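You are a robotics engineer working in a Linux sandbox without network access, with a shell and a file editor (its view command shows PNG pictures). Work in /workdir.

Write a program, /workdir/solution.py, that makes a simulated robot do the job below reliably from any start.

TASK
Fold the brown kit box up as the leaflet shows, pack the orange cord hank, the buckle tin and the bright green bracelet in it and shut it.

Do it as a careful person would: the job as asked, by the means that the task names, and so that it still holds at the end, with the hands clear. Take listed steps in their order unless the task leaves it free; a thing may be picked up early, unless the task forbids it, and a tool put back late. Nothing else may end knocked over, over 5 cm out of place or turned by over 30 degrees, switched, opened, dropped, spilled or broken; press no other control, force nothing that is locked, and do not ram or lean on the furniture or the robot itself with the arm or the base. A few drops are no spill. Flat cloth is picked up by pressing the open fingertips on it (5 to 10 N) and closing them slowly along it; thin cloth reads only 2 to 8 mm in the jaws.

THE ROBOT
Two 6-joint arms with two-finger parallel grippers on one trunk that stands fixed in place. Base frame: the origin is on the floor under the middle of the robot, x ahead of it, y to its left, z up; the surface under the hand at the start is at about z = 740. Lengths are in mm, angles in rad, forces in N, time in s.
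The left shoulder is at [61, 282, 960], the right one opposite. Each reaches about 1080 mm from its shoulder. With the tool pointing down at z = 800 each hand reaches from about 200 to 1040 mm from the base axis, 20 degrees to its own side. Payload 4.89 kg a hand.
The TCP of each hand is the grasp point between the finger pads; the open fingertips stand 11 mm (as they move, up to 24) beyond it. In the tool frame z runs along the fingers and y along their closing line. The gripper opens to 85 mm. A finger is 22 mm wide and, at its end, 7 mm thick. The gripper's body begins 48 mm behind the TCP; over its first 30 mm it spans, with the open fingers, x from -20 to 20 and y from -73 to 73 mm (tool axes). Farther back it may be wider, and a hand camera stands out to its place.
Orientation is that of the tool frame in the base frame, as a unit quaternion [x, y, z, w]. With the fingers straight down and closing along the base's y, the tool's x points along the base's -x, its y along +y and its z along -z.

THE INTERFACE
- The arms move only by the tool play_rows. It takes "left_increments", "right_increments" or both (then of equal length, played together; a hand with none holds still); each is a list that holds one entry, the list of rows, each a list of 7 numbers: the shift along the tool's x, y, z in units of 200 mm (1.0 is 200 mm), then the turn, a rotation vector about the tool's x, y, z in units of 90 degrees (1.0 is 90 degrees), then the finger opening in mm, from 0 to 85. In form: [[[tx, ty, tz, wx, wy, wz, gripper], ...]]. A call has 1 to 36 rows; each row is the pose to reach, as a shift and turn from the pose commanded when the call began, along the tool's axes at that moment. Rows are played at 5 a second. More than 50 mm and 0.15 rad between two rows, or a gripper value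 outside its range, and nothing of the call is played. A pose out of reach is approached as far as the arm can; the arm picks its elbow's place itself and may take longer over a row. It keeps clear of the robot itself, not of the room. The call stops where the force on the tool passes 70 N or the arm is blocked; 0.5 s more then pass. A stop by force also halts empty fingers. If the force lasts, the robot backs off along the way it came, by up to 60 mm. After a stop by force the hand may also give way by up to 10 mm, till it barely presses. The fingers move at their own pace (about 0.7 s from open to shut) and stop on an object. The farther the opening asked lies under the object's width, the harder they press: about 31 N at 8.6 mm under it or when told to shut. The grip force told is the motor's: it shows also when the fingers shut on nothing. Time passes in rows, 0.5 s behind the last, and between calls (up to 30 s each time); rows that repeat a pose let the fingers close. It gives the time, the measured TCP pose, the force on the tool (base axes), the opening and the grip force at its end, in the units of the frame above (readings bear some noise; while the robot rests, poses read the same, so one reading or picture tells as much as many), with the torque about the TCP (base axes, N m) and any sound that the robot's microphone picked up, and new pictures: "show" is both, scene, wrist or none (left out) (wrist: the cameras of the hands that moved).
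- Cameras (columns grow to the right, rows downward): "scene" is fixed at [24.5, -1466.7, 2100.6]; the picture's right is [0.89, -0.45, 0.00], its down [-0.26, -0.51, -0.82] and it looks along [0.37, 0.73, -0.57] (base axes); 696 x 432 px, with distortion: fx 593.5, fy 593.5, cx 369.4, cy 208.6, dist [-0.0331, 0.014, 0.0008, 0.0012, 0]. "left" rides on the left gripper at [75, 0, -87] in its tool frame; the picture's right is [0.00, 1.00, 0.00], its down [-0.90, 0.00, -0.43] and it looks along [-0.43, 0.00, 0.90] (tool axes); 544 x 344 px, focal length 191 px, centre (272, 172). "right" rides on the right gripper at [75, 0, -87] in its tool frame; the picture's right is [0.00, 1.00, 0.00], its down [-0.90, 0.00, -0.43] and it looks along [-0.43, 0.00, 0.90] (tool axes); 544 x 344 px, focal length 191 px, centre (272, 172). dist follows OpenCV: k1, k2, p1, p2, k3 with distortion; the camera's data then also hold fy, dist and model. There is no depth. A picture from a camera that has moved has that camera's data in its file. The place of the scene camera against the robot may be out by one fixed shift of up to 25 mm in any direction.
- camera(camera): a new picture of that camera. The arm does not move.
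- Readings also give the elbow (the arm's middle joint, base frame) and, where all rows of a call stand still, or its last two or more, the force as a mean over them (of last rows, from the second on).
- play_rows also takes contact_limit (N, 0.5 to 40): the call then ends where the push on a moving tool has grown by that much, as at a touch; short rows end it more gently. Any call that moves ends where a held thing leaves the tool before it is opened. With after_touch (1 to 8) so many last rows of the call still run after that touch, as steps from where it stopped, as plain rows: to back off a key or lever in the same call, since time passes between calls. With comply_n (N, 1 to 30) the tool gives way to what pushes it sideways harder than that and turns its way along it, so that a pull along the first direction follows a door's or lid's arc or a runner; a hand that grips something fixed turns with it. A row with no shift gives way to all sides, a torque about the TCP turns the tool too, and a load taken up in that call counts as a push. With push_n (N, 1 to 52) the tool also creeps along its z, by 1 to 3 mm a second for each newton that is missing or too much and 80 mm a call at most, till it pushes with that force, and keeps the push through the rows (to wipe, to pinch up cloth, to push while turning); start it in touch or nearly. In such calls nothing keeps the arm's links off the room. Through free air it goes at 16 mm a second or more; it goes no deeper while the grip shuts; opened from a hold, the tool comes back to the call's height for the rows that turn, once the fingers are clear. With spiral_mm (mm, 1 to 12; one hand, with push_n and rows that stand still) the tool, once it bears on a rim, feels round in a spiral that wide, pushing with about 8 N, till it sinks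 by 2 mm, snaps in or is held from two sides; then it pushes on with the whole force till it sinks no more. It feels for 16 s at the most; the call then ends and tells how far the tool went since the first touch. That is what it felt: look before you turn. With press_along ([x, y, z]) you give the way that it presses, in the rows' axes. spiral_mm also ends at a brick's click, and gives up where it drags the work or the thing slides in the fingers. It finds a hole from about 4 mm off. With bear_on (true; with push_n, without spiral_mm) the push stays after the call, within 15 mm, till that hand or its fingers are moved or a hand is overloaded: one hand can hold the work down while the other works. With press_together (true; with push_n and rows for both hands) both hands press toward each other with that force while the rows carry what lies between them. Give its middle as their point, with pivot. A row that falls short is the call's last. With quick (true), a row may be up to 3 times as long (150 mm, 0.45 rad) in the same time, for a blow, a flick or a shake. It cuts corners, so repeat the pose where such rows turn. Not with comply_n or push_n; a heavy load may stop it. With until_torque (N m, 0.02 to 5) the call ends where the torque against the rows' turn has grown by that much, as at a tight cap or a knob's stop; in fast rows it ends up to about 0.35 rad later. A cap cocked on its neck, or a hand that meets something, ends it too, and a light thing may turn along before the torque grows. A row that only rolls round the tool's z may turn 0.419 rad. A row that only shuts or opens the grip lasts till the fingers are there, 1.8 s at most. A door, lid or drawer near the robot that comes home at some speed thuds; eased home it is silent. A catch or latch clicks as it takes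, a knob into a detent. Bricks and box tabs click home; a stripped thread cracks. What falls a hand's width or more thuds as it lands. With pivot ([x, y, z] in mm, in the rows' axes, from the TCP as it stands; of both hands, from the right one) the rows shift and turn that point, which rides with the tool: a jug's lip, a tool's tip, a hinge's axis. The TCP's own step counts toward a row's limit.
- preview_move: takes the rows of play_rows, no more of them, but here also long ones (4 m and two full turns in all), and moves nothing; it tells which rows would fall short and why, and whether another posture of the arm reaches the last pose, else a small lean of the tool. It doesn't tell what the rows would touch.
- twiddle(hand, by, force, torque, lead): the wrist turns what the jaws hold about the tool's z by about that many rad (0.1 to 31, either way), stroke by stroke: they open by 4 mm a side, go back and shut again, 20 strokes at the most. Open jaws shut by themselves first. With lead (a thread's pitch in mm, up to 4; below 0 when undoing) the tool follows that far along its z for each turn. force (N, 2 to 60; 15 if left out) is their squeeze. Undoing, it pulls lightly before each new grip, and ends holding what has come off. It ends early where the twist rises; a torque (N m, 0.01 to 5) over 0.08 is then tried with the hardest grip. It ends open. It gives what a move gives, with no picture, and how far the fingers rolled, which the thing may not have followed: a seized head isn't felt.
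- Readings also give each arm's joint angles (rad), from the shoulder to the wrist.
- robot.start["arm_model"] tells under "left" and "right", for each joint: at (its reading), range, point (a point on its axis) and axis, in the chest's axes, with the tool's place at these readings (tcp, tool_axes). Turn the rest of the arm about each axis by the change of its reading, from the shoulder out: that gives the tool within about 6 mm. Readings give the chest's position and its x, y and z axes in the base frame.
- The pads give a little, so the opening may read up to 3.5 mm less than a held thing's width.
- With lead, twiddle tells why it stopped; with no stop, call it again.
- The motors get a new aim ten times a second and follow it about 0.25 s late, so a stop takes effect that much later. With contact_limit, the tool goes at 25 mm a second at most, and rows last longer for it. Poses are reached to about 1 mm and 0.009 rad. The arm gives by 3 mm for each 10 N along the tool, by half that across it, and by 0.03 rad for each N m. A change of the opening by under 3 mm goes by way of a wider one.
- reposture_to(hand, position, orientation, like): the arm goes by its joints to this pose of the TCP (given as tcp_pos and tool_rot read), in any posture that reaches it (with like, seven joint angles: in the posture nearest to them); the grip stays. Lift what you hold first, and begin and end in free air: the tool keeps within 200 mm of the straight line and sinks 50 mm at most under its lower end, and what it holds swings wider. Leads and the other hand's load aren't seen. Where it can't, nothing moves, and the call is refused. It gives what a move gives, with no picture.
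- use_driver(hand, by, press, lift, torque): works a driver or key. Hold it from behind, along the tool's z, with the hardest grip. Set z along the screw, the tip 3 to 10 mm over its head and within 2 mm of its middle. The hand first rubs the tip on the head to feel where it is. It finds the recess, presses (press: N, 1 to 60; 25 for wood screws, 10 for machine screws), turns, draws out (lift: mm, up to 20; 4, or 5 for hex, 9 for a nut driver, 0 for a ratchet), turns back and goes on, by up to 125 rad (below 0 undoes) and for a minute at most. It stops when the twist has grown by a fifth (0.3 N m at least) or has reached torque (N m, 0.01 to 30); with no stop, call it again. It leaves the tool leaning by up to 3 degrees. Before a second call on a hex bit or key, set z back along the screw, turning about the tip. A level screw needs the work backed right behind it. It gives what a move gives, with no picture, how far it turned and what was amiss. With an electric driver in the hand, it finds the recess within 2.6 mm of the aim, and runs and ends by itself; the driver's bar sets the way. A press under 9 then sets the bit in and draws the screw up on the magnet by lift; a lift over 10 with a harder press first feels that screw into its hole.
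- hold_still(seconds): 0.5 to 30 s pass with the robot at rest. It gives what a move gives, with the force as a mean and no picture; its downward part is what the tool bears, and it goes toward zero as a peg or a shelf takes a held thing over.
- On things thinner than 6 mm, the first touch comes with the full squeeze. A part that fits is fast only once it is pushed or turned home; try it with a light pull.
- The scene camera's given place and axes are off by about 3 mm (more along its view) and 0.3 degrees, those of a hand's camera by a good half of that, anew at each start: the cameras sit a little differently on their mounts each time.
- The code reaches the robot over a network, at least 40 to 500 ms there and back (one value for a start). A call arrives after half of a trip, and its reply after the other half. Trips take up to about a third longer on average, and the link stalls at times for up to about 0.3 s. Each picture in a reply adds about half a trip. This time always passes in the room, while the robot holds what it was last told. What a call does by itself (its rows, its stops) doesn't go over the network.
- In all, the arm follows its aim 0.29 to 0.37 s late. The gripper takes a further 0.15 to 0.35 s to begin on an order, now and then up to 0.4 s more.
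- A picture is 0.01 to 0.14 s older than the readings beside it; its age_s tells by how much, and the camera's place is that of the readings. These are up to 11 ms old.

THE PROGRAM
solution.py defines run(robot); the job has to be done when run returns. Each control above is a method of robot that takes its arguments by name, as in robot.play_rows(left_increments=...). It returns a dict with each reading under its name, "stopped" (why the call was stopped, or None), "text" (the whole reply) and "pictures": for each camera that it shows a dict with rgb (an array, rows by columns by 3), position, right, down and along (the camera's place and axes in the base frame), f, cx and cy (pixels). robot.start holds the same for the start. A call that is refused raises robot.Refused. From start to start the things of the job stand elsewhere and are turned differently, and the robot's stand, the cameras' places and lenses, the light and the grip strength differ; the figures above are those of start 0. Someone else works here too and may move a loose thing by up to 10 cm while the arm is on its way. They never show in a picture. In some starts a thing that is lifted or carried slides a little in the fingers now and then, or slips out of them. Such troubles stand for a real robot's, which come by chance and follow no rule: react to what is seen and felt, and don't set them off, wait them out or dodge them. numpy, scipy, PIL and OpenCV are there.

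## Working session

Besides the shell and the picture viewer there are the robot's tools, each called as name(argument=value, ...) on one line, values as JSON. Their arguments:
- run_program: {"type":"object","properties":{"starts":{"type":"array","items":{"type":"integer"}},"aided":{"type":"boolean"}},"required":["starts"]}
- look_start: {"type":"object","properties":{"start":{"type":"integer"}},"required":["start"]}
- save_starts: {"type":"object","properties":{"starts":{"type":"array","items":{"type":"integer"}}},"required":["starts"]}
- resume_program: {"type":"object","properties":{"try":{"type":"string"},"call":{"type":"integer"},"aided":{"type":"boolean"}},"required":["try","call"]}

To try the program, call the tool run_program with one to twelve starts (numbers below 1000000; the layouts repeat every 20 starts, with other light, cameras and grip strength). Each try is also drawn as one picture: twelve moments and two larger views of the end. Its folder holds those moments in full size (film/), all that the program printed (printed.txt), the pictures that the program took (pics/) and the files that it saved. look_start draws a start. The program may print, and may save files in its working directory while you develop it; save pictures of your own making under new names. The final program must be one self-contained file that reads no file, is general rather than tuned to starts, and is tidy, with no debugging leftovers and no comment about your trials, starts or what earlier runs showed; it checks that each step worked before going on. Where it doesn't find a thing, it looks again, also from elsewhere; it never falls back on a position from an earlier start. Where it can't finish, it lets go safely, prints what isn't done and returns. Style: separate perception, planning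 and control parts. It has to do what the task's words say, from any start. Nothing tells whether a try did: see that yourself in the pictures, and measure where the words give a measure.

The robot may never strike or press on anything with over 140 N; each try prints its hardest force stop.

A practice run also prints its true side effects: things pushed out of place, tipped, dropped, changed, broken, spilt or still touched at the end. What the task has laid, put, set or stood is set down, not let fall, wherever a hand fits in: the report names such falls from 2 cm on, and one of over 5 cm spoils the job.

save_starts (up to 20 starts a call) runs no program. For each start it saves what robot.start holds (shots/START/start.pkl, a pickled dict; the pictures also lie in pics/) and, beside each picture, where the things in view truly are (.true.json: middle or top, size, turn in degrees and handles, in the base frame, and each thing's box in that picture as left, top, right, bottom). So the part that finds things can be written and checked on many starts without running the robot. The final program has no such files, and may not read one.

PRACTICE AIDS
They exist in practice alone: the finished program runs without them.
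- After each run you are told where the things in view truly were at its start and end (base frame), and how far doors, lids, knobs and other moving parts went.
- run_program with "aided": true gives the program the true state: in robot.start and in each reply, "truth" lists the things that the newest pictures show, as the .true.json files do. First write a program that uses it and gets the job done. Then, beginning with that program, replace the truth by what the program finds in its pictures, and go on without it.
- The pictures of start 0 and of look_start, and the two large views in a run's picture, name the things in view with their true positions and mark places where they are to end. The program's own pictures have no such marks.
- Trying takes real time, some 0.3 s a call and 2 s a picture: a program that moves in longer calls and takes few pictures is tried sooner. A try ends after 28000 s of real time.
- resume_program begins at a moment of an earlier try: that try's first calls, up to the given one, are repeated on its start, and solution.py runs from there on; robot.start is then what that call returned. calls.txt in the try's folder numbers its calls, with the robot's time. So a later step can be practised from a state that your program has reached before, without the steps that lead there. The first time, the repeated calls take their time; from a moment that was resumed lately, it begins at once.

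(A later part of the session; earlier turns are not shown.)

View /workdir/tmp/m.png

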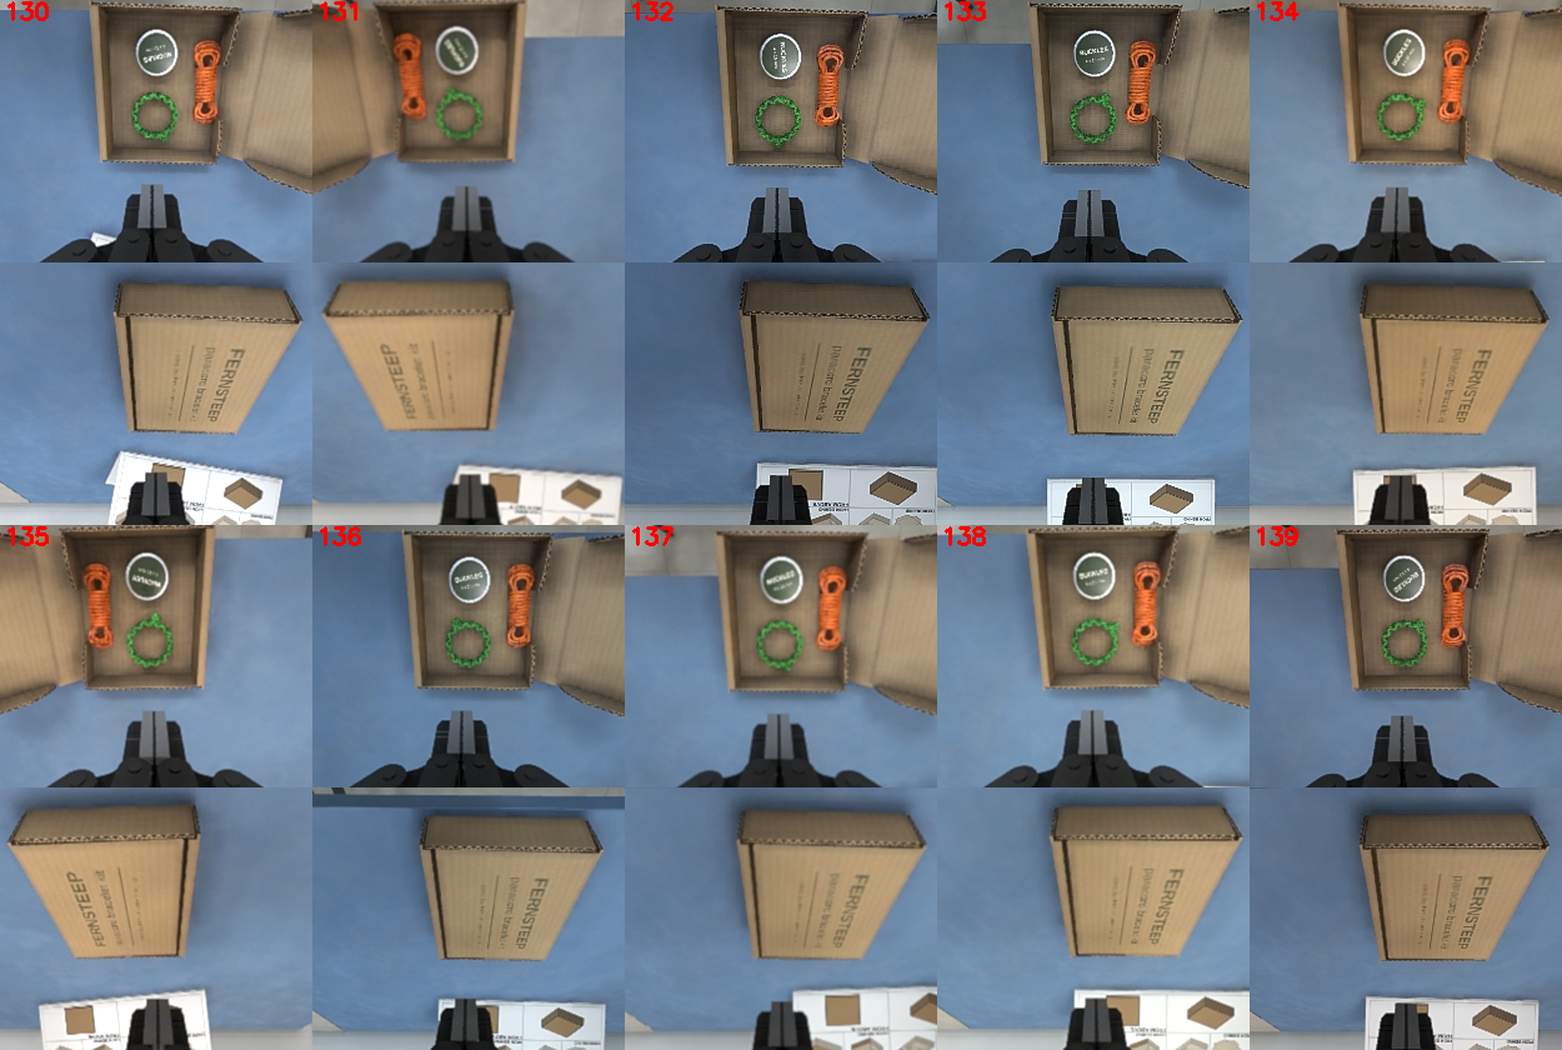

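View /workdir/runs/080_start132/film.png

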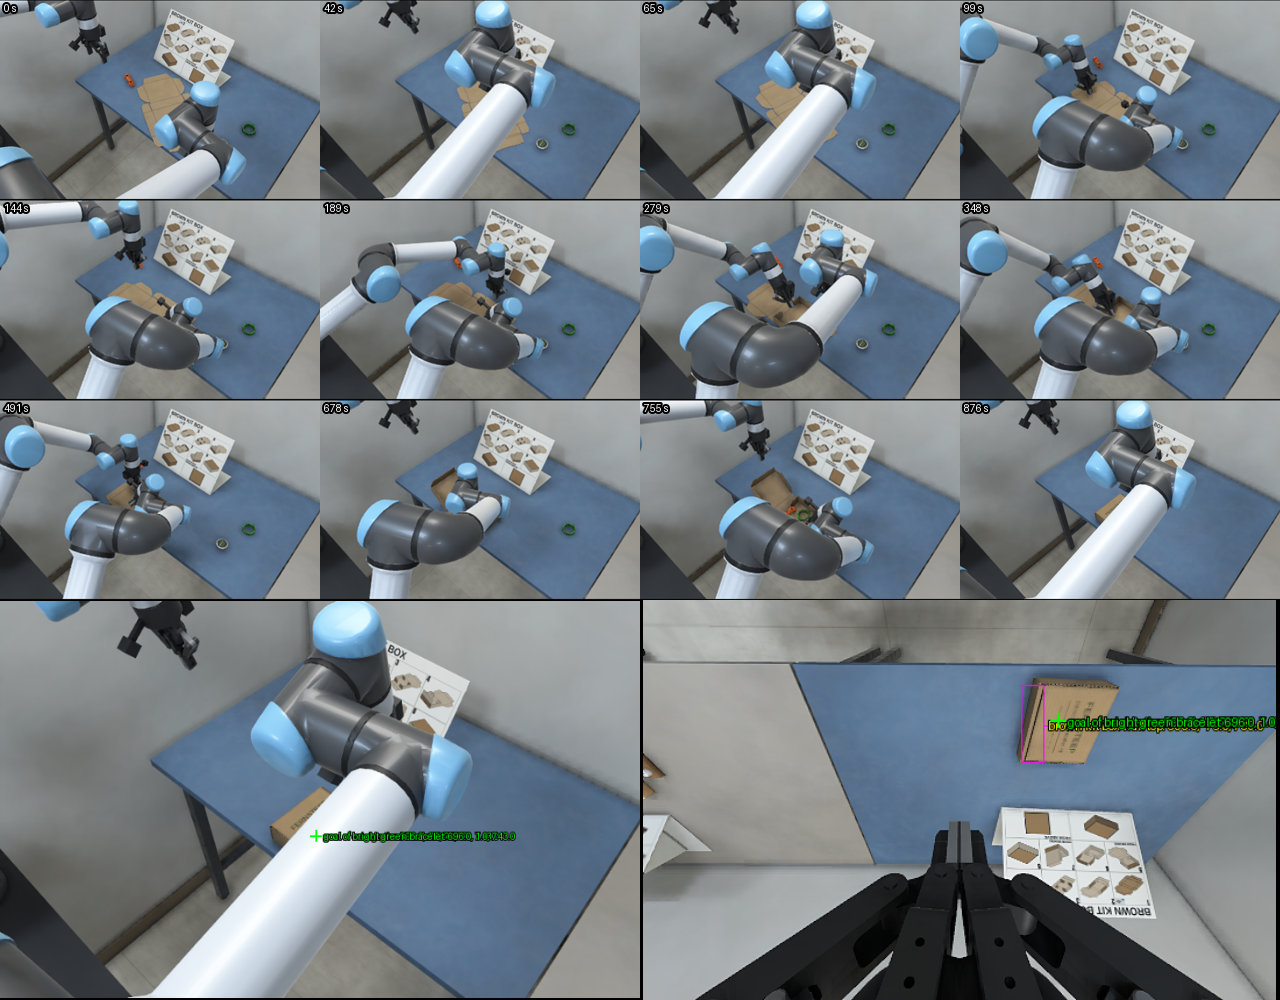

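run_program(starts=[140,141,142,143,144,145,146,147,148,149])

```text
start 140: the program ran to its end; ended at 867 s after 359 calls; force stops 0; side effects: none; picture: runs/081_start140/film.png
truly, at the start (base frame, mm): brown kit box middle [821.0, 51.0, 741.0], turned -10.0 degrees; orange cord hank middle [889.0, 453.0, 750.0], turned -51.0 degrees; brown kit box inside top [821.0, 52.0, 743.0], turned -10.0 degrees; buckle tin middle [809.0, -230.0, 749.0], turned 167.0 degrees; bright green bracelet middle [942.0, -225.0, 749.0], turned -32.0 degrees; brown kit box left back ear middle [729.0, 167.0, 741.0], turned to 0.0 degrees (shut 90.0, open 0.0); brown kit box left side middle [712.0, 69.0, 741.0], turned to 0.0 degrees (shut 90.0, open 0.0); brown kit box left lid wing middle [756.0, 263.0, 741.0], turned to 0.0 degrees (shut 90.0, open 0.0); brown kit box left front ear middle [695.0, -32.0, 741.0], turned to -0.0 degrees (shut 90.0, open 0.0); brown kit box back wall middle [838.0, 150.0, 741.0], turned to -0.0 degrees (shut 90.0, open 0.0); brown kit box inner wall middle [795.0, -101.0, 741.0], turned to 0.0 degrees (shut 90.0, open 0.0); brown kit box lid middle [854.0, 243.0, 741.0], turned to 0.0 degrees (shut 90.0, open 0.0); brown kit box wall top middle [799.0, -75.0, 741.0], turned to -0.0 degrees (shut 90.0, open 0.0); brown kit box front wall middle [804.0, -48.0, 741.0], turned to -0.0 degrees (shut 90.0, open 0.0); brown kit box lid flap middle [869.0, 332.0, 741.0], turned to 0.0 degrees (shut 90.0, open 0.0)
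truly, at the end (base frame, mm): brown kit box middle [699.0, -8.0, 741.0], turned -1.0 degrees; brown kit box inside top [699.0, -6.0, 743.0], turned -1.0 degrees; brown kit box wall top middle [697.0, -81.0, 789.0], turned to 90.1 degrees (shut 90.0, open 0.0)
truly, parts that move: brown kit box left back ear turns from 90 (shut) to 0 (open) degrees: 0 at the start, -59.8 to 167.8 on the way, 89.4 at the end; brown kit box left side turns from 90 (shut) to 0 (open) degrees: 0 at the start, -0.2 to 155 on the way, 90.2 at the end; brown kit box left lid wing turns from 90 (shut) to 0 (open) degrees: 0 at the start, 0 to 160.2 on the way, 94.1 at the end; brown kit box left front ear turns from 90 (shut) to 0 (open) degrees: -0 at the start, -59.9 to 164 on the way, 89.6 at the end; brown kit box back wall turns from 90 (shut) to 0 (open) degrees: -0 at the start, -0.9 to 90.7 on the way, 87.4 at the end; brown kit box inner wall turns from 90 (shut) to 0 (open) degrees: 0 at the start, 0 to 109.8 on the way, 89 at the end; brown kit box lid turns from 90 (shut) to 0 (open) degrees: 0 at the start, -0.2 to 93.8 on the way, 93.8 at the end; brown kit box wall top turns from 90 (shut) to 0 (open) degrees: -0 at the start, -0 to 97.7 on the way, 90.1 at the end
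The box is folded, packed and shut.

start 141: the program ran to its end; ended at 834 s after 366 calls; force stops 0; side effects: none; picture: runs/081_start141/film.png
truly, at the start (base frame, mm): brown kit box middle [751.0, 109.0, 741.0], turned -156.0 degrees; orange cord hank middle [881.0, 345.0, 750.0], turned 69.0 degrees; brown kit box inside top [752.0, 108.0, 743.0], turned -156.0 degrees; buckle tin middle [665.0, -174.0, 749.0], turned -18.0 degrees; bright green bracelet middle [827.0, -306.0, 749.0], turned 65.0 degrees; brown kit box inner wall middle [688.0, 250.0, 741.0], turned to 0.0 degrees (shut 90.0, open 0.0); brown kit box right front ear middle [609.0, 158.0, 741.0], turned to -0.0 degrees (shut 90.0, open 0.0); brown kit box wall top middle [699.0, 225.0, 741.0], turned to -0.0 degrees (shut 90.0, open 0.0); brown kit box front wall middle [710.0, 201.0, 741.0], turned to -0.0 degrees (shut 90.0, open 0.0); brown kit box right lid wing middle [740.0, -113.0, 741.0], turned to 0.0 degrees (shut 90.0, open 0.0); brown kit box right back ear middle [691.0, -27.0, 741.0], turned to 0.0 degrees (shut 90.0, open 0.0); brown kit box right side middle [650.0, 64.0, 741.0], turned to 0.0 degrees (shut 90.0, open 0.0); brown kit box left front ear middle [810.0, 247.0, 741.0], turned to -0.0 degrees (shut 90.0, open 0.0); brown kit box lid middle [830.0, -69.0, 741.0], turned to 0.0 degrees (shut 90.0, open 0.0); brown kit box lid flap middle [867.0, -152.0, 741.0], turned to 0.0 degrees (shut 90.0, open 0.0); brown kit box back wall middle [792.0, 18.0, 741.0], turned to -0.0 degrees (shut 90.0, open 0.0)
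truly, at the end (base frame, mm): brown kit box inside top [699.0, 7.0, 743.0], turned -179.0 degrees; brown kit box wall top middle [697.0, 82.0, 788.0], turned to 90.9 degrees (shut 90.0, open 0.0)
truly, parts that move: brown kit box inner wall turns from 90 (shut) to 0 (open) degrees: 0 at the start, 0 to 109.3 on the way, 88.2 at the end; brown kit box right front ear turns from 90 (shut) to 0 (open) degrees: -0 at the start, -63.6 to 162.2 on the way, 89.6 at the end; brown kit box wall top turns from 90 (shut) to 0 (open) degrees: -0 at the start, -0 to 98 on the way, 90.9 at the end; brown kit box front wall turns from 90 (shut) to 0 (open) degrees: -0 at the start, -0 to 90.5 on the way, 89.4 at the end; brown kit box right lid wing turns from 90 (shut) to 0 (open) degrees: 0 at the start, 0 to 159.8 on the way, 93.9 at the end; brown kit box right back ear turns from 90 (shut) to 0 (open) degrees: 0 at the start, -63.6 to 162.3 on the way, 89.4 at the end; brown kit box right side turns from 90 (shut) to 0 (open) degrees: 0 at the start, -1.1 to 156.1 on the way, 90.3 at the end; brown kit box left front ear turns from 90 (shut) to 0 (open) degrees: -0 at the start, -59.1 to 164.4 on the way, 89.6 at the end
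The box is folded, packed and shut.

start 142: the program ran to its end; ended at 838 s after 377 calls; force stops 0; side effects: none; picture: runs/081_start142/film.png
truly, at the start (base frame, mm): brown kit box middle [811.0, -11.0, 741.0], turned 20.0 degrees; orange cord hank middle [910.0, 491.0, 750.0], turned -25.0 degrees; brown kit box inside top [810.0, -9.0, 743.0], turned 20.0 degrees; buckle tin middle [721.0, -263.0, 749.0], turned 91.0 degrees; bright green bracelet middle [912.0, -328.0, 749.0], turned 156.0 degrees; brown kit box left lid wing middle [648.0, 140.0, 741.0], turned to 0.0 degrees (shut 90.0, open 0.0); brown kit box lid flap middle [711.0, 257.0, 741.0], turned to 0.0 degrees (shut 90.0, open 0.0); brown kit box lid middle [743.0, 172.0, 741.0], turned to 0.0 degrees (shut 90.0, open 0.0); brown kit box left back ear middle [673.0, 44.0, 741.0], turned to 0.0 degrees (shut 90.0, open 0.0); brown kit box back wall middle [776.0, 83.0, 741.0], turned to -0.0 degrees (shut 90.0, open 0.0); brown kit box right lid wing middle [835.0, 210.0, 741.0], turned to 0.0 degrees (shut 90.0, open 0.0); brown kit box left front ear middle [744.0, -145.0, 741.0], turned to -0.0 degrees (shut 90.0, open 0.0); brown kit box left side middle [708.0, -49.0, 741.0], turned to 0.0 degrees (shut 90.0, open 0.0); brown kit box right back ear middle [879.0, 121.0, 741.0], turned to 0.0 degrees (shut 90.0, open 0.0); brown kit box inner wall middle [865.0, -155.0, 741.0], turned to 0.0 degrees (shut 90.0, open 0.0); brown kit box wall top middle [856.0, -130.0, 741.0], turned to -0.0 degrees (shut 90.0, open 0.0)
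truly, at the end (base frame, mm): brown kit box inside top [696.0, 4.0, 743.0], turned 0.0 degrees; brown kit box wall top middle [696.0, -71.0, 789.0], turned to 89.9 degrees (shut 90.0, open 0.0)
truly, parts that move: brown kit box left lid wing turns from 90 (shut) to 0 (open) degrees: 0 at the start, -0.1 to 161.5 on the way, 93.4 at the end; brown kit box lid flap turns from 90 (shut) to 0 (open) degrees: 0 at the start, 0 to 111.3 on the way, 85.8 at the end; brown kit box lid turns from 90 (shut) to 0 (open) degrees: 0 at the start, -0.2 to 93.9 on the way, 93.9 at the end; brown kit box left back ear turns from 90 (shut) to 0 (open) degrees: 0 at the start, -51 to 162.8 on the way, 89.4 at the end; brown kit box back wall turns from 90 (shut) to 0 (open) degrees: -0 at the start, -0.4 to 90.9 on the way, 87.4 at the end; brown kit box right lid wing turns from 90 (shut) to 0 (open) degrees: 0 at the start, 0 to 158.7 on the way, 93.4 at the end; brown kit box left front ear turns from 90 (shut) to 0 (open) degrees: -0 at the start, -51.1 to 162.5 on the way, 89.6 at the end; brown kit box left side turns from 90 (shut) to 0 (open) degrees: 0 at the start, -0.1 to 152.4 on the way, 90.2 at the end
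The box is folded, packed and shut.

start 143: the program ran to its end; ended at 819 s after 355 calls; force stops 0; side effects: none; picture: runs/081_start143/film.png
truly, at the start (base frame, mm): brown kit box middle [774.0, 43.0, 741.0], turned 159.0 degrees; orange cord hank middle [866.0, 345.0, 750.0], turned -116.0 degrees; brown kit box inside top [774.0, 41.0, 743.0], turned 159.0 degrees; buckle tin middle [709.0, -350.0, 749.0], turned 14.0 degrees; bright green bracelet middle [967.0, -113.0, 749.0], turned -45.0 degrees; brown kit box right front ear middle [709.0, 178.0, 741.0], turned to -0.0 degrees (shut 90.0, open 0.0); brown kit box inner wall middle [830.0, 186.0, 741.0], turned to 0.0 degrees (shut 90.0, open 0.0); brown kit box lid flap middle [670.0, -223.0, 741.0], turned to 0.0 degrees (shut 90.0, open 0.0); brown kit box wall top middle [821.0, 161.0, 741.0], turned to -0.0 degrees (shut 90.0, open 0.0); brown kit box front wall middle [811.0, 136.0, 741.0], turned to -0.0 degrees (shut 90.0, open 0.0); brown kit box right side middle [672.0, 83.0, 741.0], turned to -0.0 degrees (shut 90.0, open 0.0); brown kit box lid middle [703.0, -139.0, 741.0], turned to -0.0 degrees (shut 90.0, open 0.0); brown kit box left lid wing middle [795.0, -178.0, 741.0], turned to 0.0 degrees (shut 90.0, open 0.0); brown kit box right lid wing middle [609.0, -105.0, 741.0], turned to 0.0 degrees (shut 90.0, open 0.0); brown kit box right back ear middle [636.0, -10.0, 741.0], turned to 0.0 degrees (shut 90.0, open 0.0); brown kit box left front ear middle [914.0, 98.0, 741.0], turned to -0.0 degrees (shut 90.0, open 0.0)
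truly, at the end (base frame, mm): brown kit box inside top [743.0, 4.0, 743.0], turned -179.0 degrees
truly, parts that move: brown kit box right front ear turns from 90 (shut) to 0 (open) degrees: -0 at the start, -50.8 to 164.8 on the way, 89.6 at the end; brown kit box inner wall turns from 90 (shut) to 0 (open) degrees: 0 at the start, 0 to 108.2 on the way, 89.6 at the end; brown kit box lid flap turns from 90 (shut) to 0 (open) degrees: 0 at the start, 0 to 114.7 on the way, 86 at the end; brown kit box wall top turns from 90 (shut) to 0 (open) degrees: -0 at the start, -0 to 97.7 on the way, 89.6 at the end; brown kit box front wall turns from 90 (shut) to 0 (open) degrees: -0 at the start, -0 to 90.5 on the way, 89.4 at the end; brown kit box right side turns from 90 (shut) to 0 (open) degrees: -0 at the start, -2.4 to 152.3 on the way, 90 at the end; brown kit box lid turns from 90 (shut) to 0 (open) degrees: -0 at the start, -0.3 to 93.6 on the way, 93.6 at the end; brown kit box left lid wing turns from 90 (shut) to 0 (open) degrees: 0 at the start, 0 to 160.7 on the way, 94.5 at the end
The box is folded, packed and shut.

start 144: the program ran to its end; ended at 945 s after 395 calls; force stops 0; side effects: none; picture: runs/081_start144/film.png
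truly, at the start (base frame, mm): brown kit box middle [810.0, -25.0, 741.0], turned 7.0 degrees; orange cord hank middle [893.0, 331.0, 750.0], turned -47.0 degrees; brown kit box inside top [809.0, -24.0, 743.0], turned 7.0 degrees; buckle tin middle [967.0, -237.0, 749.0], turned -52.0 degrees; bright green bracelet middle [784.0, -339.0, 749.0], turned -34.0 degrees; brown kit box left lid wing middle [686.0, 159.0, 741.0], turned to 0.0 degrees (shut 90.0, open 0.0); brown kit box lid flap middle [774.0, 258.0, 741.0], turned to 0.0 degrees (shut 90.0, open 0.0); brown kit box lid middle [785.0, 168.0, 741.0], turned to 0.0 degrees (shut 90.0, open 0.0); brown kit box left front ear middle [713.0, -141.0, 741.0], turned to -0.0 degrees (shut 90.0, open 0.0); brown kit box left back ear middle [688.0, 60.0, 741.0], turned to 0.0 degrees (shut 90.0, open 0.0); brown kit box back wall middle [797.0, 74.0, 741.0], turned to -0.0 degrees (shut 90.0, open 0.0); brown kit box inner wall middle [829.0, -178.0, 741.0], turned to 0.0 degrees (shut 90.0, open 0.0); brown kit box right lid wing middle [884.0, 184.0, 741.0], turned to 0.0 degrees (shut 90.0, open 0.0); brown kit box left side middle [700.0, -39.0, 741.0], turned to 0.0 degrees (shut 90.0, open 0.0); brown kit box wall top middle [825.0, -152.0, 741.0], turned to -0.0 degrees (shut 90.0, open 0.0)
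truly, at the end (base frame, mm): brown kit box middle [702.0, -3.0, 741.0], turned 0.0 degrees; brown kit box inside top [702.0, -2.0, 743.0], turned 0.0 degrees; brown kit box wall top middle [701.0, -77.0, 789.0], turned to 90.4 degrees (shut 90.0, open 0.0)
truly, parts that move: brown kit box left lid wing turns from 90 (shut) to 0 (open) degrees: 0 at the start, 0 to 160.5 on the way, 94.4 at the end; brown kit box lid flap turns from 90 (shut) to 0 (open) degrees: 0 at the start, 0 to 110.9 on the way, 85.5 at the end; brown kit box lid turns from 90 (shut) to 0 (open) degrees: 0 at the start, -0.2 to 94.1 on the way, 94.1 at the end; brown kit box left front ear turns from 90 (shut) to 0 (open) degrees: -0 at the start, -53.4 to 166.3 on the way, 89.6 at the end; brown kit box left back ear turns from 90 (shut) to 0 (open) degrees: 0 at the start, -53.4 to 166.3 on the way, 89.4 at the end; brown kit box back wall turns from 90 (shut) to 0 (open) degrees: -0 at the start, -0.7 to 90.8 on the way, 87.4 at the end; brown kit box inner wall turns from 90 (shut) to 0 (open) degrees: 0 at the start, 0 to 108.2 on the way, 88.7 at the end; brown kit box right lid wing turns from 90 (shut) to 0 (open) degrees: 0 at the start, 0 to 159.1 on the way, 93.9 at the end
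The box is folded, packed and shut.

start 145: the program ran to its end; ended at 878 s after 369 calls; force stops 0; side effects: none; picture: runs/081_start145/film.png
truly, at the start (base frame, mm): brown kit box middle [752.0, 67.0, 741.0], turned 27.0 degrees; orange cord hank middle [834.0, 496.0, 750.0], turned 164.0 degrees; brown kit box inside top [751.0, 69.0, 743.0], turned 27.0 degrees; buckle tin middle [779.0, -208.0, 749.0], turned 117.0 degrees; bright green bracelet middle [878.0, -168.0, 749.0], turned -62.0 degrees; brown kit box lid flap middle [624.0, 323.0, 741.0], turned to 0.0 degrees (shut 90.0, open 0.0); brown kit box lid middle [665.0, 242.0, 741.0], turned to -0.0 degrees (shut 90.0, open 0.0); brown kit box right lid wing middle [753.0, 289.0, 741.0], turned to 0.0 degrees (shut 90.0, open 0.0); brown kit box left lid wing middle [574.0, 200.0, 741.0], turned to 0.0 degrees (shut 90.0, open 0.0); brown kit box back wall middle [707.0, 157.0, 741.0], turned to -0.0 degrees (shut 90.0, open 0.0); brown kit box right back ear middle [806.0, 205.0, 741.0], turned to 0.0 degrees (shut 90.0, open 0.0); brown kit box left back ear middle [609.0, 107.0, 741.0], turned to 0.0 degrees (shut 90.0, open 0.0); brown kit box left front ear middle [699.0, -74.0, 741.0], turned to -0.0 degrees (shut 90.0, open 0.0); brown kit box right side middle [851.0, 116.0, 741.0], turned to 0.0 degrees (shut 90.0, open 0.0); brown kit box left side middle [653.0, 18.0, 741.0], turned to 0.0 degrees (shut 90.0, open 0.0); brown kit box inner wall middle [821.0, -70.0, 741.0], turned to 0.0 degrees (shut 90.0, open 0.0)
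truly, at the end (base frame, mm): brown kit box inside top [696.0, 0.0, 743.0], turned 0.0 degrees; brown kit box wall top middle [697.0, -76.0, 789.0], turned to 89.7 degrees (shut 90.0, open 0.0)
truly, parts that move: brown kit box lid flap turns from 90 (shut) to 0 (open) degrees: 0 at the start, 0 to 113 on the way, 85.8 at the end; brown kit box lid turns from 90 (shut) to 0 (open) degrees: -0 at the start, -0.2 to 93.9 on the way, 93.9 at the end; brown kit box right lid wing turns from 90 (shut) to 0 (open) degrees: 0 at the start, 0 to 161 on the way, 93.5 at the end; brown kit box left lid wing turns from 90 (shut) to 0 (open) degrees: 0 at the start, -1.3 to 160.5 on the way, 94.4 at the end; brown kit box back wall turns from 90 (shut) to 0 (open) degrees: -0 at the start, -0.8 to 90.7 on the way, 87.4 at the end; brown kit box right back ear turns from 90 (shut) to 0 (open) degrees: 0 at the start, -67.7 to 163.7 on the way, 89.4 at the end; brown kit box left back ear turns from 90 (shut) to 0 (open) degrees: 0 at the start, -64 to 162.8 on the way, 89.4 at the end; brown kit box left front ear turns from 90 (shut) to 0 (open) degrees: -0 at the start, -64 to 162.5 on the way, 89.6 at the end
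The box is folded, packed and shut.

start 146: the program ran to its end; ended at 848 s after 380 calls; force stops 0; side effects: none; picture: runs/081_start146/film.png
truly, at the start (base frame, mm): brown kit box middle [831.0, 86.0, 741.0], turned 176.0 degrees; orange cord hank middle [970.0, 308.0, 750.0], turned -16.0 degrees; brown kit box inside top [831.0, 84.0, 743.0], turned 176.0 degrees; buckle tin middle [751.0, -286.0, 749.0], turned -148.0 degrees; bright green bracelet middle [924.0, -295.0, 749.0], turned 74.0 degrees; brown kit box right front ear middle [729.0, 196.0, 741.0], turned to -0.0 degrees (shut 90.0, open 0.0); brown kit box right side middle [721.0, 94.0, 741.0], turned to 0.0 degrees (shut 90.0, open 0.0); brown kit box right back ear middle [714.0, -5.0, 741.0], turned to 0.0 degrees (shut 90.0, open 0.0); brown kit box lid flap middle [809.0, -199.0, 741.0], turned to 0.0 degrees (shut 90.0, open 0.0); brown kit box right lid wing middle [716.0, -104.0, 741.0], turned to 0.0 degrees (shut 90.0, open 0.0); brown kit box front wall middle [839.0, 186.0, 741.0], turned to -0.0 degrees (shut 90.0, open 0.0); brown kit box wall top middle [841.0, 212.0, 741.0], turned to -0.0 degrees (shut 90.0, open 0.0); brown kit box inner wall middle [843.0, 239.0, 741.0], turned to 0.0 degrees (shut 90.0, open 0.0); brown kit box lid middle [816.0, -109.0, 741.0], turned to 0.0 degrees (shut 90.0, open 0.0); brown kit box back wall middle [824.0, -14.0, 741.0], turned to -0.0 degrees (shut 90.0, open 0.0)
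truly, at the end (base frame, mm): brown kit box middle [696.0, 3.0, 741.0], turned -180.0 degrees; brown kit box inside top [696.0, 1.0, 743.0], turned -180.0 degrees; brown kit box wall top middle [696.0, 77.0, 789.0], turned to 89.5 degrees (shut 90.0, open 0.0)
truly, parts that move: brown kit box right front ear turns from 90 (shut) to 0 (open) degrees: -0 at the start, -62.7 to 164.2 on the way, 89.6 at the end; brown kit box right side turns from 90 (shut) to 0 (open) degrees: 0 at the start, -0.5 to 155.9 on the way, 91.3 at the end; brown kit box right back ear turns from 90 (shut) to 0 (open) degrees: 0 at the start, -62.7 to 165 on the way, 89.6 at the end; brown kit box lid flap turns from 90 (shut) to 0 (open) degrees: 0 at the start, 0 to 112.3 on the way, 85.3 at the end; brown kit box right lid wing turns from 90 (shut) to 0 (open) degrees: 0 at the start, -0.4 to 159.7 on the way, 94.1 at the end; brown kit box front wall turns from 90 (shut) to 0 (open) degrees: -0 at the start, -0 to 90.5 on the way, 89.4 at the end; brown kit box wall top turns from 90 (shut) to 0 (open) degrees: -0 at the start, -0 to 97.6 on the way, 89.5 at the end; brown kit box inner wall turns from 90 (shut) to 0 (open) degrees: 0 at the start, 0 to 109.6 on the way, 89.6 at the end
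The box is folded, packed and shut.

start 147: the program ran to its end; ended at 866 s after 372 calls; force stops 0; side effects: none; picture: runs/081_start147/film.png
truly, at the start (base frame, mm): brown kit box middle [776.0, 257.0, 741.0], turned 165.0 degrees; orange cord hank middle [945.0, 510.0, 750.0], turned 93.0 degrees; brown kit box inside top [776.0, 255.0, 743.0], turned 165.0 degrees; buckle tin middle [746.0, -177.0, 749.0], turned 81.0 degrees; bright green bracelet middle [996.0, -236.0, 749.0], turned 101.0 degrees; brown kit box lid flap middle [700.0, -19.0, 741.0], turned to 0.0 degrees (shut 90.0, open 0.0); brown kit box right front ear middle [698.0, 385.0, 741.0], turned to -0.0 degrees (shut 90.0, open 0.0); brown kit box right lid wing middle [627.0, 92.0, 741.0], turned to 0.0 degrees (shut 90.0, open 0.0); brown kit box right side middle [670.0, 286.0, 741.0], turned to -0.0 degrees (shut 90.0, open 0.0); brown kit box lid middle [724.0, 68.0, 741.0], turned to 0.0 degrees (shut 90.0, open 0.0); brown kit box front wall middle [803.0, 353.0, 741.0], turned to -0.0 degrees (shut 90.0, open 0.0); brown kit box right back ear middle [644.0, 190.0, 741.0], turned to 0.0 degrees (shut 90.0, open 0.0); brown kit box wall top middle [810.0, 379.0, 741.0], turned to -0.0 degrees (shut 90.0, open 0.0); brown kit box inner wall middle [817.0, 405.0, 741.0], turned to 0.0 degrees (shut 90.0, open 0.0); brown kit box left lid wing middle [820.0, 39.0, 741.0], turned to 0.0 degrees (shut 90.0, open 0.0)
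truly, at the end (base frame, mm): brown kit box middle [743.0, 2.0, 741.0], turned -179.0 degrees; brown kit box inside top [743.0, 0.0, 743.0], turned -179.0 degrees
truly, parts that move: brown kit box lid flap turns from 90 (shut) to 0 (open) degrees: 0 at the start, 0 to 113.8 on the way, 85.8 at the end; brown kit box right front ear turns from 90 (shut) to 0 (open) degrees: -0 at the start, -47.6 to 162.6 on the way, 89.6 at the end; brown kit box right lid wing turns from 90 (shut) to 0 (open) degrees: 0 at the start, -3.5 to 157.9 on the way, 92.6 at the end; brown kit box right side turns from 90 (shut) to 0 (open) degrees: -0 at the start, -3.2 to 151.5 on the way, 89.6 at the end; brown kit box lid turns from 90 (shut) to 0 (open) degrees: 0 at the start, -0.3 to 93.9 on the way, 93.9 at the end; brown kit box front wall turns from 90 (shut) to 0 (open) degrees: -0 at the start, -0.1 to 90.5 on the way, 89.4 at the end; brown kit box right back ear turns from 90 (shut) to 0 (open) degrees: 0 at the start, -47.6 to 163.2 on the way, 89.4 at the end; brown kit box wall top turns from 90 (shut) to 0 (open) degrees: -0 at the start, -0 to 97.8 on the way, 89.4 at the end
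The box is folded, packed and shut.

start 148: the program ran to its end; ended at 794 s after 322 calls; force stops 0; side effects: none; picture: runs/081_start148/film.png
truly, at the start (base frame, mm): brown kit box middle [780.0, 58.0, 741.0], turned 11.0 degrees; orange cord hank middle [885.0, 441.0, 750.0], turned 74.0 degrees; brown kit box inside top [779.0, 59.0, 743.0], turned 11.0 degrees; buckle tin middle [790.0, -182.0, 749.0], turned -62.0 degrees; bright green bracelet middle [781.0, -310.0, 749.0], turned -130.0 degrees; brown kit box left front ear middle [691.0, -63.0, 741.0], turned to -0.0 degrees (shut 90.0, open 0.0); brown kit box lid flap middle [726.0, 338.0, 741.0], turned to 0.0 degrees (shut 90.0, open 0.0); brown kit box inner wall middle [809.0, -93.0, 741.0], turned to 0.0 degrees (shut 90.0, open 0.0); brown kit box left lid wing middle [645.0, 234.0, 741.0], turned to 0.0 degrees (shut 90.0, open 0.0); brown kit box wall top middle [804.0, -67.0, 741.0], turned to -0.0 degrees (shut 90.0, open 0.0); brown kit box lid middle [743.0, 250.0, 741.0], turned to 0.0 degrees (shut 90.0, open 0.0); brown kit box front wall middle [799.0, -41.0, 741.0], turned to -0.0 degrees (shut 90.0, open 0.0); brown kit box left back ear middle [653.0, 135.0, 741.0], turned to 0.0 degrees (shut 90.0, open 0.0); brown kit box right lid wing middle [841.0, 271.0, 741.0], turned to 0.0 degrees (shut 90.0, open 0.0); brown kit box back wall middle [761.0, 156.0, 741.0], turned to -0.0 degrees (shut 90.0, open 0.0); brown kit box left side middle [672.0, 37.0, 741.0], turned to 0.0 degrees (shut 90.0, open 0.0)
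truly, at the end (base frame, mm): brown kit box inside top [699.0, -1.0, 743.0], turned 0.0 degrees; brown kit box wall top middle [699.0, -76.0, 789.0], turned to 90.1 degrees (shut 90.0, open 0.0)
truly, parts that move: brown kit box left front ear turns from 90 (shut) to 0 (open) degrees: -0 at the start, -59.3 to 162.3 on the way, 89.6 at the end; brown kit box lid flap turns from 90 (shut) to 0 (open) degrees: 0 at the start, 0 to 111.6 on the way, 85.8 at the end; brown kit box inner wall turns from 90 (shut) to 0 (open) degrees: 0 at the start, 0 to 109 on the way, 89 at the end; brown kit box left lid wing turns from 90 (shut) to 0 (open) degrees: 0 at the start, -0.6 to 159.3 on the way, 93.9 at the end; brown kit box wall top turns from 90 (shut) to 0 (open) degrees: -0 at the start, -0 to 97.8 on the way, 90.1 at the end; brown kit box lid turns from 90 (shut) to 0 (open) degrees: 0 at the start, -0.2 to 93.8 on the way, 93.8 at the end; brown kit box front wall turns from 90 (shut) to 0 (open) degrees: -0 at the start, -0.1 to 90.9 on the way, 89.4 at the end; brown kit box left back ear turns from 90 (shut) to 0 (open) degrees: 0 at the start, -59.3 to 165.2 on the way, 89.5 at the end
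The box is folded, packed and shut.

start 149: the program ran to its end; ended at 938 s after 371 calls; force stops 0; side effects: none; picture: runs/081_start149/film.png
truly, at the start (base frame, mm): brown kit box middle [739.0, 11.0, 741.0], turned -2.0 degrees; orange cord hank middle [923.0, 377.0, 750.0], turned -96.0 degrees; brown kit box inside top [739.0, 13.0, 743.0], turned -2.0 degrees; buckle tin middle [711.0, -232.0, 749.0], turned 122.0 degrees; bright green bracelet middle [937.0, -300.0, 749.0], turned 91.0 degrees; brown kit box left lid wing middle [647.0, 213.0, 741.0], turned to 0.0 degrees (shut 90.0, open 0.0); brown kit box left back ear middle [633.0, 115.0, 741.0], turned to 0.0 degrees (shut 90.0, open 0.0); brown kit box lid middle [746.0, 206.0, 741.0], turned to 0.0 degrees (shut 90.0, open 0.0); brown kit box lid flap middle [750.0, 297.0, 741.0], turned to 0.0 degrees (shut 90.0, open 0.0); brown kit box back wall middle [743.0, 111.0, 741.0], turned to -0.0 degrees (shut 90.0, open 0.0); brown kit box left front ear middle [625.0, -87.0, 741.0], turned to -0.0 degrees (shut 90.0, open 0.0); brown kit box inner wall middle [734.0, -142.0, 741.0], turned to 0.0 degrees (shut 90.0, open 0.0); brown kit box left side middle [629.0, 15.0, 741.0], turned to 0.0 degrees (shut 90.0, open 0.0); brown kit box wall top middle [734.0, -116.0, 741.0], turned to -0.0 degrees (shut 90.0, open 0.0); brown kit box right lid wing middle [846.0, 206.0, 741.0], turned to 0.0 degrees (shut 90.0, open 0.0); brown kit box front wall middle [735.0, -89.0, 741.0], turned to -0.0 degrees (shut 90.0, open 0.0)
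truly, at the end (base frame, mm): brown kit box middle [694.0, -8.0, 741.0], turned -2.0 degrees; brown kit box inside top [694.0, -6.0, 743.0], turned -2.0 degrees; brown kit box wall top middle [691.0, -81.0, 789.0], turned to 90.3 degrees (shut 90.0, open 0.0)
truly, parts that move: brown kit box left lid wing turns from 90 (shut) to 0 (open) degrees: 0 at the start, 0 to 160.2 on the way, 94.4 at the end; brown kit box left back ear turns from 90 (shut) to 0 (open) degrees: 0 at the start, -50.7 to 167 on the way, 89.4 at the end; brown kit box lid turns from 90 (shut) to 0 (open) degrees: 0 at the start, -0.2 to 93.9 on the way, 93.9 at the end; brown kit box lid flap turns from 90 (shut) to 0 (open) degrees: 0 at the start, 0 to 113.8 on the way, 85.7 at the end; brown kit box back wall turns from 90 (shut) to 0 (open) degrees: -0 at the start, -0.6 to 90.8 on the way, 87.4 at the end; brown kit box left front ear turns from 90 (shut) to 0 (open) degrees: -0 at the start, -50.7 to 163.1 on the way, 89.6 at the end; brown kit box inner wall turns from 90 (shut) to 0 (open) degrees: 0 at the start, 0 to 109.1 on the way, 88.8 at the end; brown kit box left side turns from 90 (shut) to 0 (open) degrees: 0 at the start, -0.4 to 152.3 on the way, 90.2 at the end
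The box is folded, packed and shut.
```

```bash
cd /workdir && python3 dev/last.py 081
```

```text
(no output)
```

View /workdir/tmp/m.png

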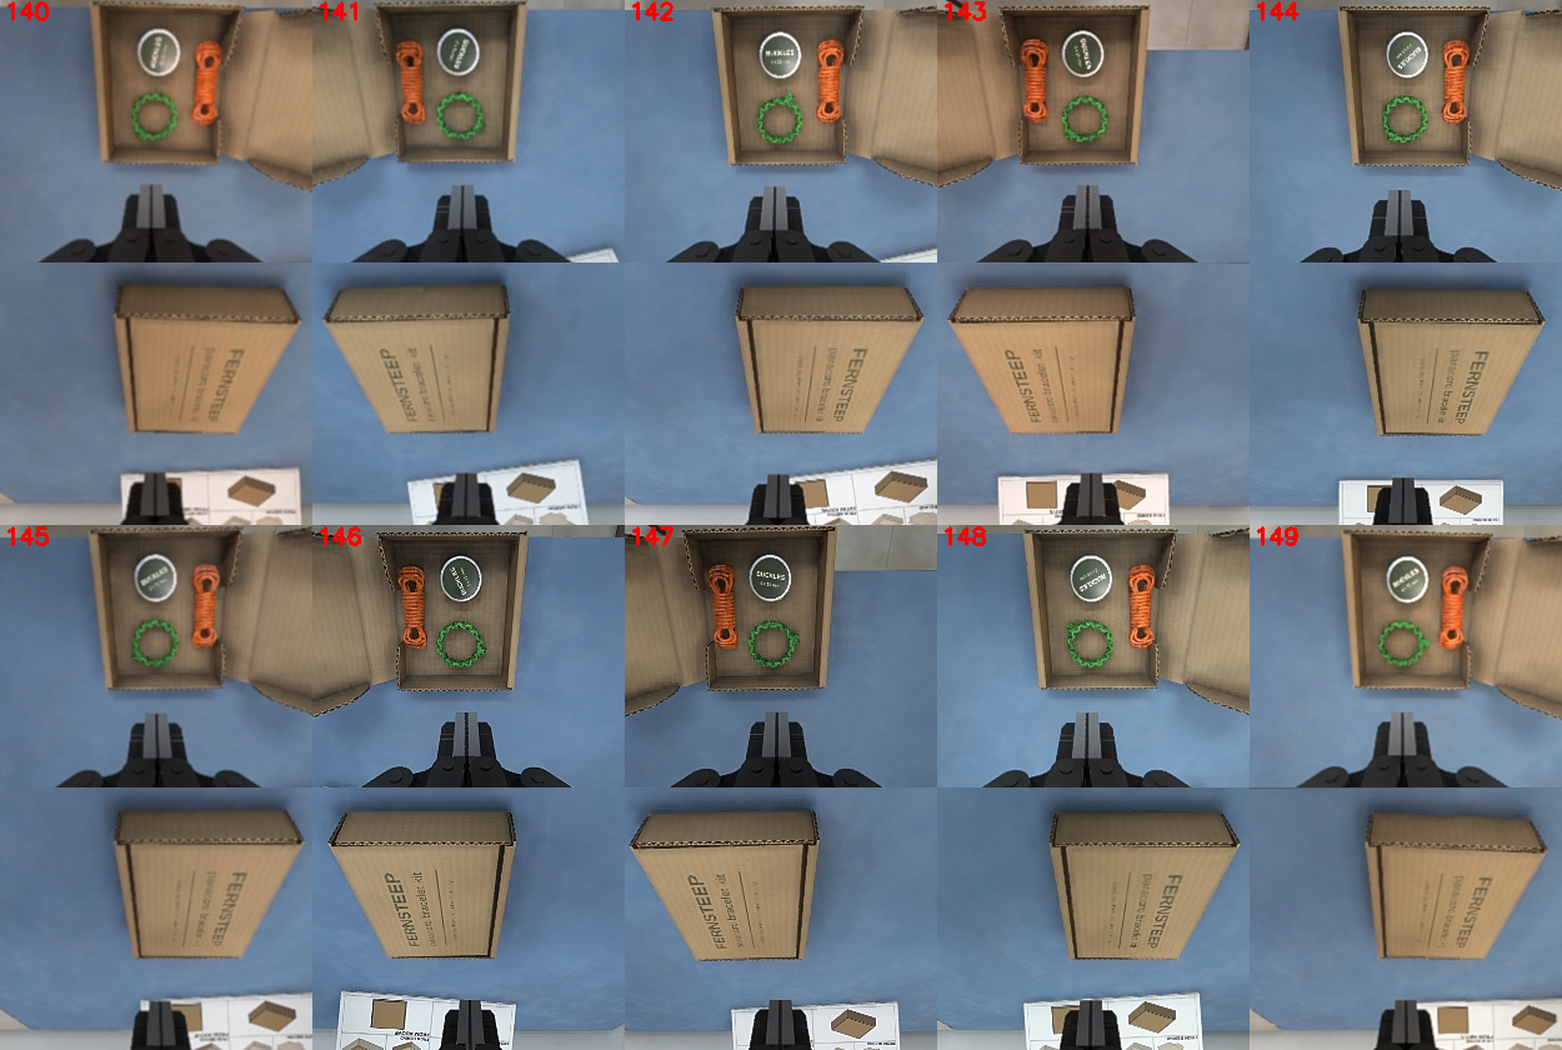

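```bash
cd /workdir && cmp solution.py runs/081_start149/solution.py && cmp solution.py runs/080_start130/solution.py && echo same file
python3 - <<'EOF'
import glob,re,ast
def slips(run):
    L=[l.split() for l in open(run+'/calls.txt') if l.strip() and l.split()[0].isdigit()]
    s=''.join({'play_rows':'P','hold_still':'H','camera':'C'}.get(l[3],'?') for l in L)
    return [(m.start()+1, L[m.start()][1]) for m in re.finditer('HPHP{2,7}C',s)]
print('check on a run with one logged slip:',slips('runs/078_start126'),' and on runs with none:',slips('runs/078_start120'),slips('runs/079_start108'))
for run in sorted(glob.glob('runs/08[01]_*')): print(run[-3:],slips(run),open(run+'/printed.txt').read().strip())
src=open('solution.py').read(); t=ast.parse(src)
names=[n.name for n in ast.walk(t) if isinstance(n,(ast.FunctionDef,ast.ClassDef))]+[x.id for n in t.body if isinstance(n,ast.Assign) for x in ast.walk(n.targets[0]) if isinstance(x,ast.Name)]
print('unused:',[n for n in names if len(re.findall(r'\b'+n+r'\b',src))<2 and not n.startswith('__')])
print('longest line',max(map(len,src.split('\n'))))
EOF
grep -n -i -E "open\(|truth|debug|pickle|trial run|start [0-9]|TODO|print\(|sleep" solution.py; python3 -m pyflakes solution.py 2>&1 | head
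```

```text
same file
check on a run with one logged slip: [(277, '657.4')]  and on runs with none: [] []
130 [] The box is folded, packed and shut.
131 [] The box is folded, packed and shut.
132 [] The box is folded, packed and shut.
133 [] The box is folded, packed and shut.
134 [] The box is folded, packed and shut.
135 [] The box is folded, packed and shut.
136 [] The box is folded, packed and shut.
137 [] The box is folded, packed and shut.
138 [] The box is folded, packed and shut.
139 [] The box is folded, packed and shut.
140 [(236, '599.7')] The box is folded, packed and shut.
141 [] The box is folded, packed and shut.
142 [] The box is folded, packed and shut.
143 [] The box is folded, packed and shut.
144 [] The box is folded, packed and shut.
145 [] The box is folded, packed and shut.
146 [] The box is folded, packed and shut.
147 [] The box is folded, packed and shut.
148 [] The box is folded, packed and shut.
149 [] The box is folded, packed and shut.
unused: []
longest line 128
1711:            print(f'Stopped while {what}: {reason}. Not done:', ', '.join(name for name, _ in steps[number:]))
1715:                print(f'The hands could not be taken clear: {reason}')
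1717:    print('The box is folded, packed and shut.')
python3.13: No module named pyflakes
```

```bash
cd /workdir; ls runs | tail -5; ls runs/081_start140 | head; ls runs/081_start140/pics | tail -80; sed -n 225,250p runs/081_start140/calls.txt | cut -c1-260; cat runs/081_start140/printed.txt | tail -20
```

```text
081_start145
081_start146
081_start147
081_start148
081_start149
calls.txt
film
film.png
pics
printed.txt
solution.py
189_left.json
189_left.png
201_left.json
201_left.png
215_left.json
215_left.png
227_left.json
227_left.png
230_left.json
230_left.png
231_right.json
231_right.png
236_left.json
236_left.png
252_left.json
252_left.png
254_right.json
254_right.png
258_left.json
258_left.png
271_left.json
271_left.png
273_left.json
273_left.png
277_right.json
277_right.png
284_left.json
284_left.png
287_left.json
287_left.png
288_right.json
288_right.png
291_left.json
291_left.png
295_right.json
295_right.png
305_left.json
305_left.png
308_left.json
308_left.png
309_right.json
309_right.png
312_right.json
312_right.png
316_left.json
316_left.png
326_right.json
326_right.png
329_left.json
329_left.png
330_right.json
330_right.png
333_right.json
333_right.png
337_left.json
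337_left.png
347_right.json
347_right.png
349_left.json
349_left.png
350_right.json
350_right.png
352_right.json
352_right.png
358_left.json
358_left.png
359_right.json
359_right.png
364_left.json
364_left.png
385_right.json
385_right.png
394_left.json
394_left.png
395_right.json
395_right.png
407_left.json
407_left.png
408_right.json
408_right.png
225 576.8 s play_rows
226 578.6 s play_rows
227 581.2 s play_rows
228 581.4 s camera
229 583.8 s play_rows
230 584.0 s camera
231 585.6 s play_rows
232 588.6 s play_rows
233 590.8 s play_rows
234 591.0 s camera
235 598.2 s play_rows
236 599.7 s hold_still
237 601.0 s play_rows
238 602.6 s hold_still
239 604.2 s play_rows
240 607.1 s play_rows
241 607.3 s camera
242 611.0 s play_rows
243 611.2 s camera
244 611.6 s camera
245 615.8 s play_rows
246 616.8 s play_rows
247 617.0 s camera
248 618.5 s play_rows
249 621.5 s play_rows
250 624.0 s play_rows
The box is folded, packed and shut.
```

```bash
cd /workdir; wc solution.py; python3 -c "import ast;ast.parse(open('solution.py').read());print('ok')"; for d in runs/08[01]_start*; do if [ -f $d/solution.py ]; then cmp $d/solution.py solution.py && echo same $d; fi; done | head -30; grep -n "open(\|truth\|imwrite\|pickle" solution.py | head
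```

```text
 1717  9881 83793 solution.py
ok
same runs/080_start130
same runs/080_start131
same runs/080_start132
same runs/080_start133
same runs/080_start134
same runs/080_start135
same runs/080_start136
same runs/080_start137
same runs/080_start138
same runs/080_start139
same runs/081_start140
same runs/081_start141
same runs/081_start142
same runs/081_start143
same runs/081_start144
same runs/081_start145
same runs/081_start146
same runs/081_start147
same runs/081_start148
same runs/081_start149
```

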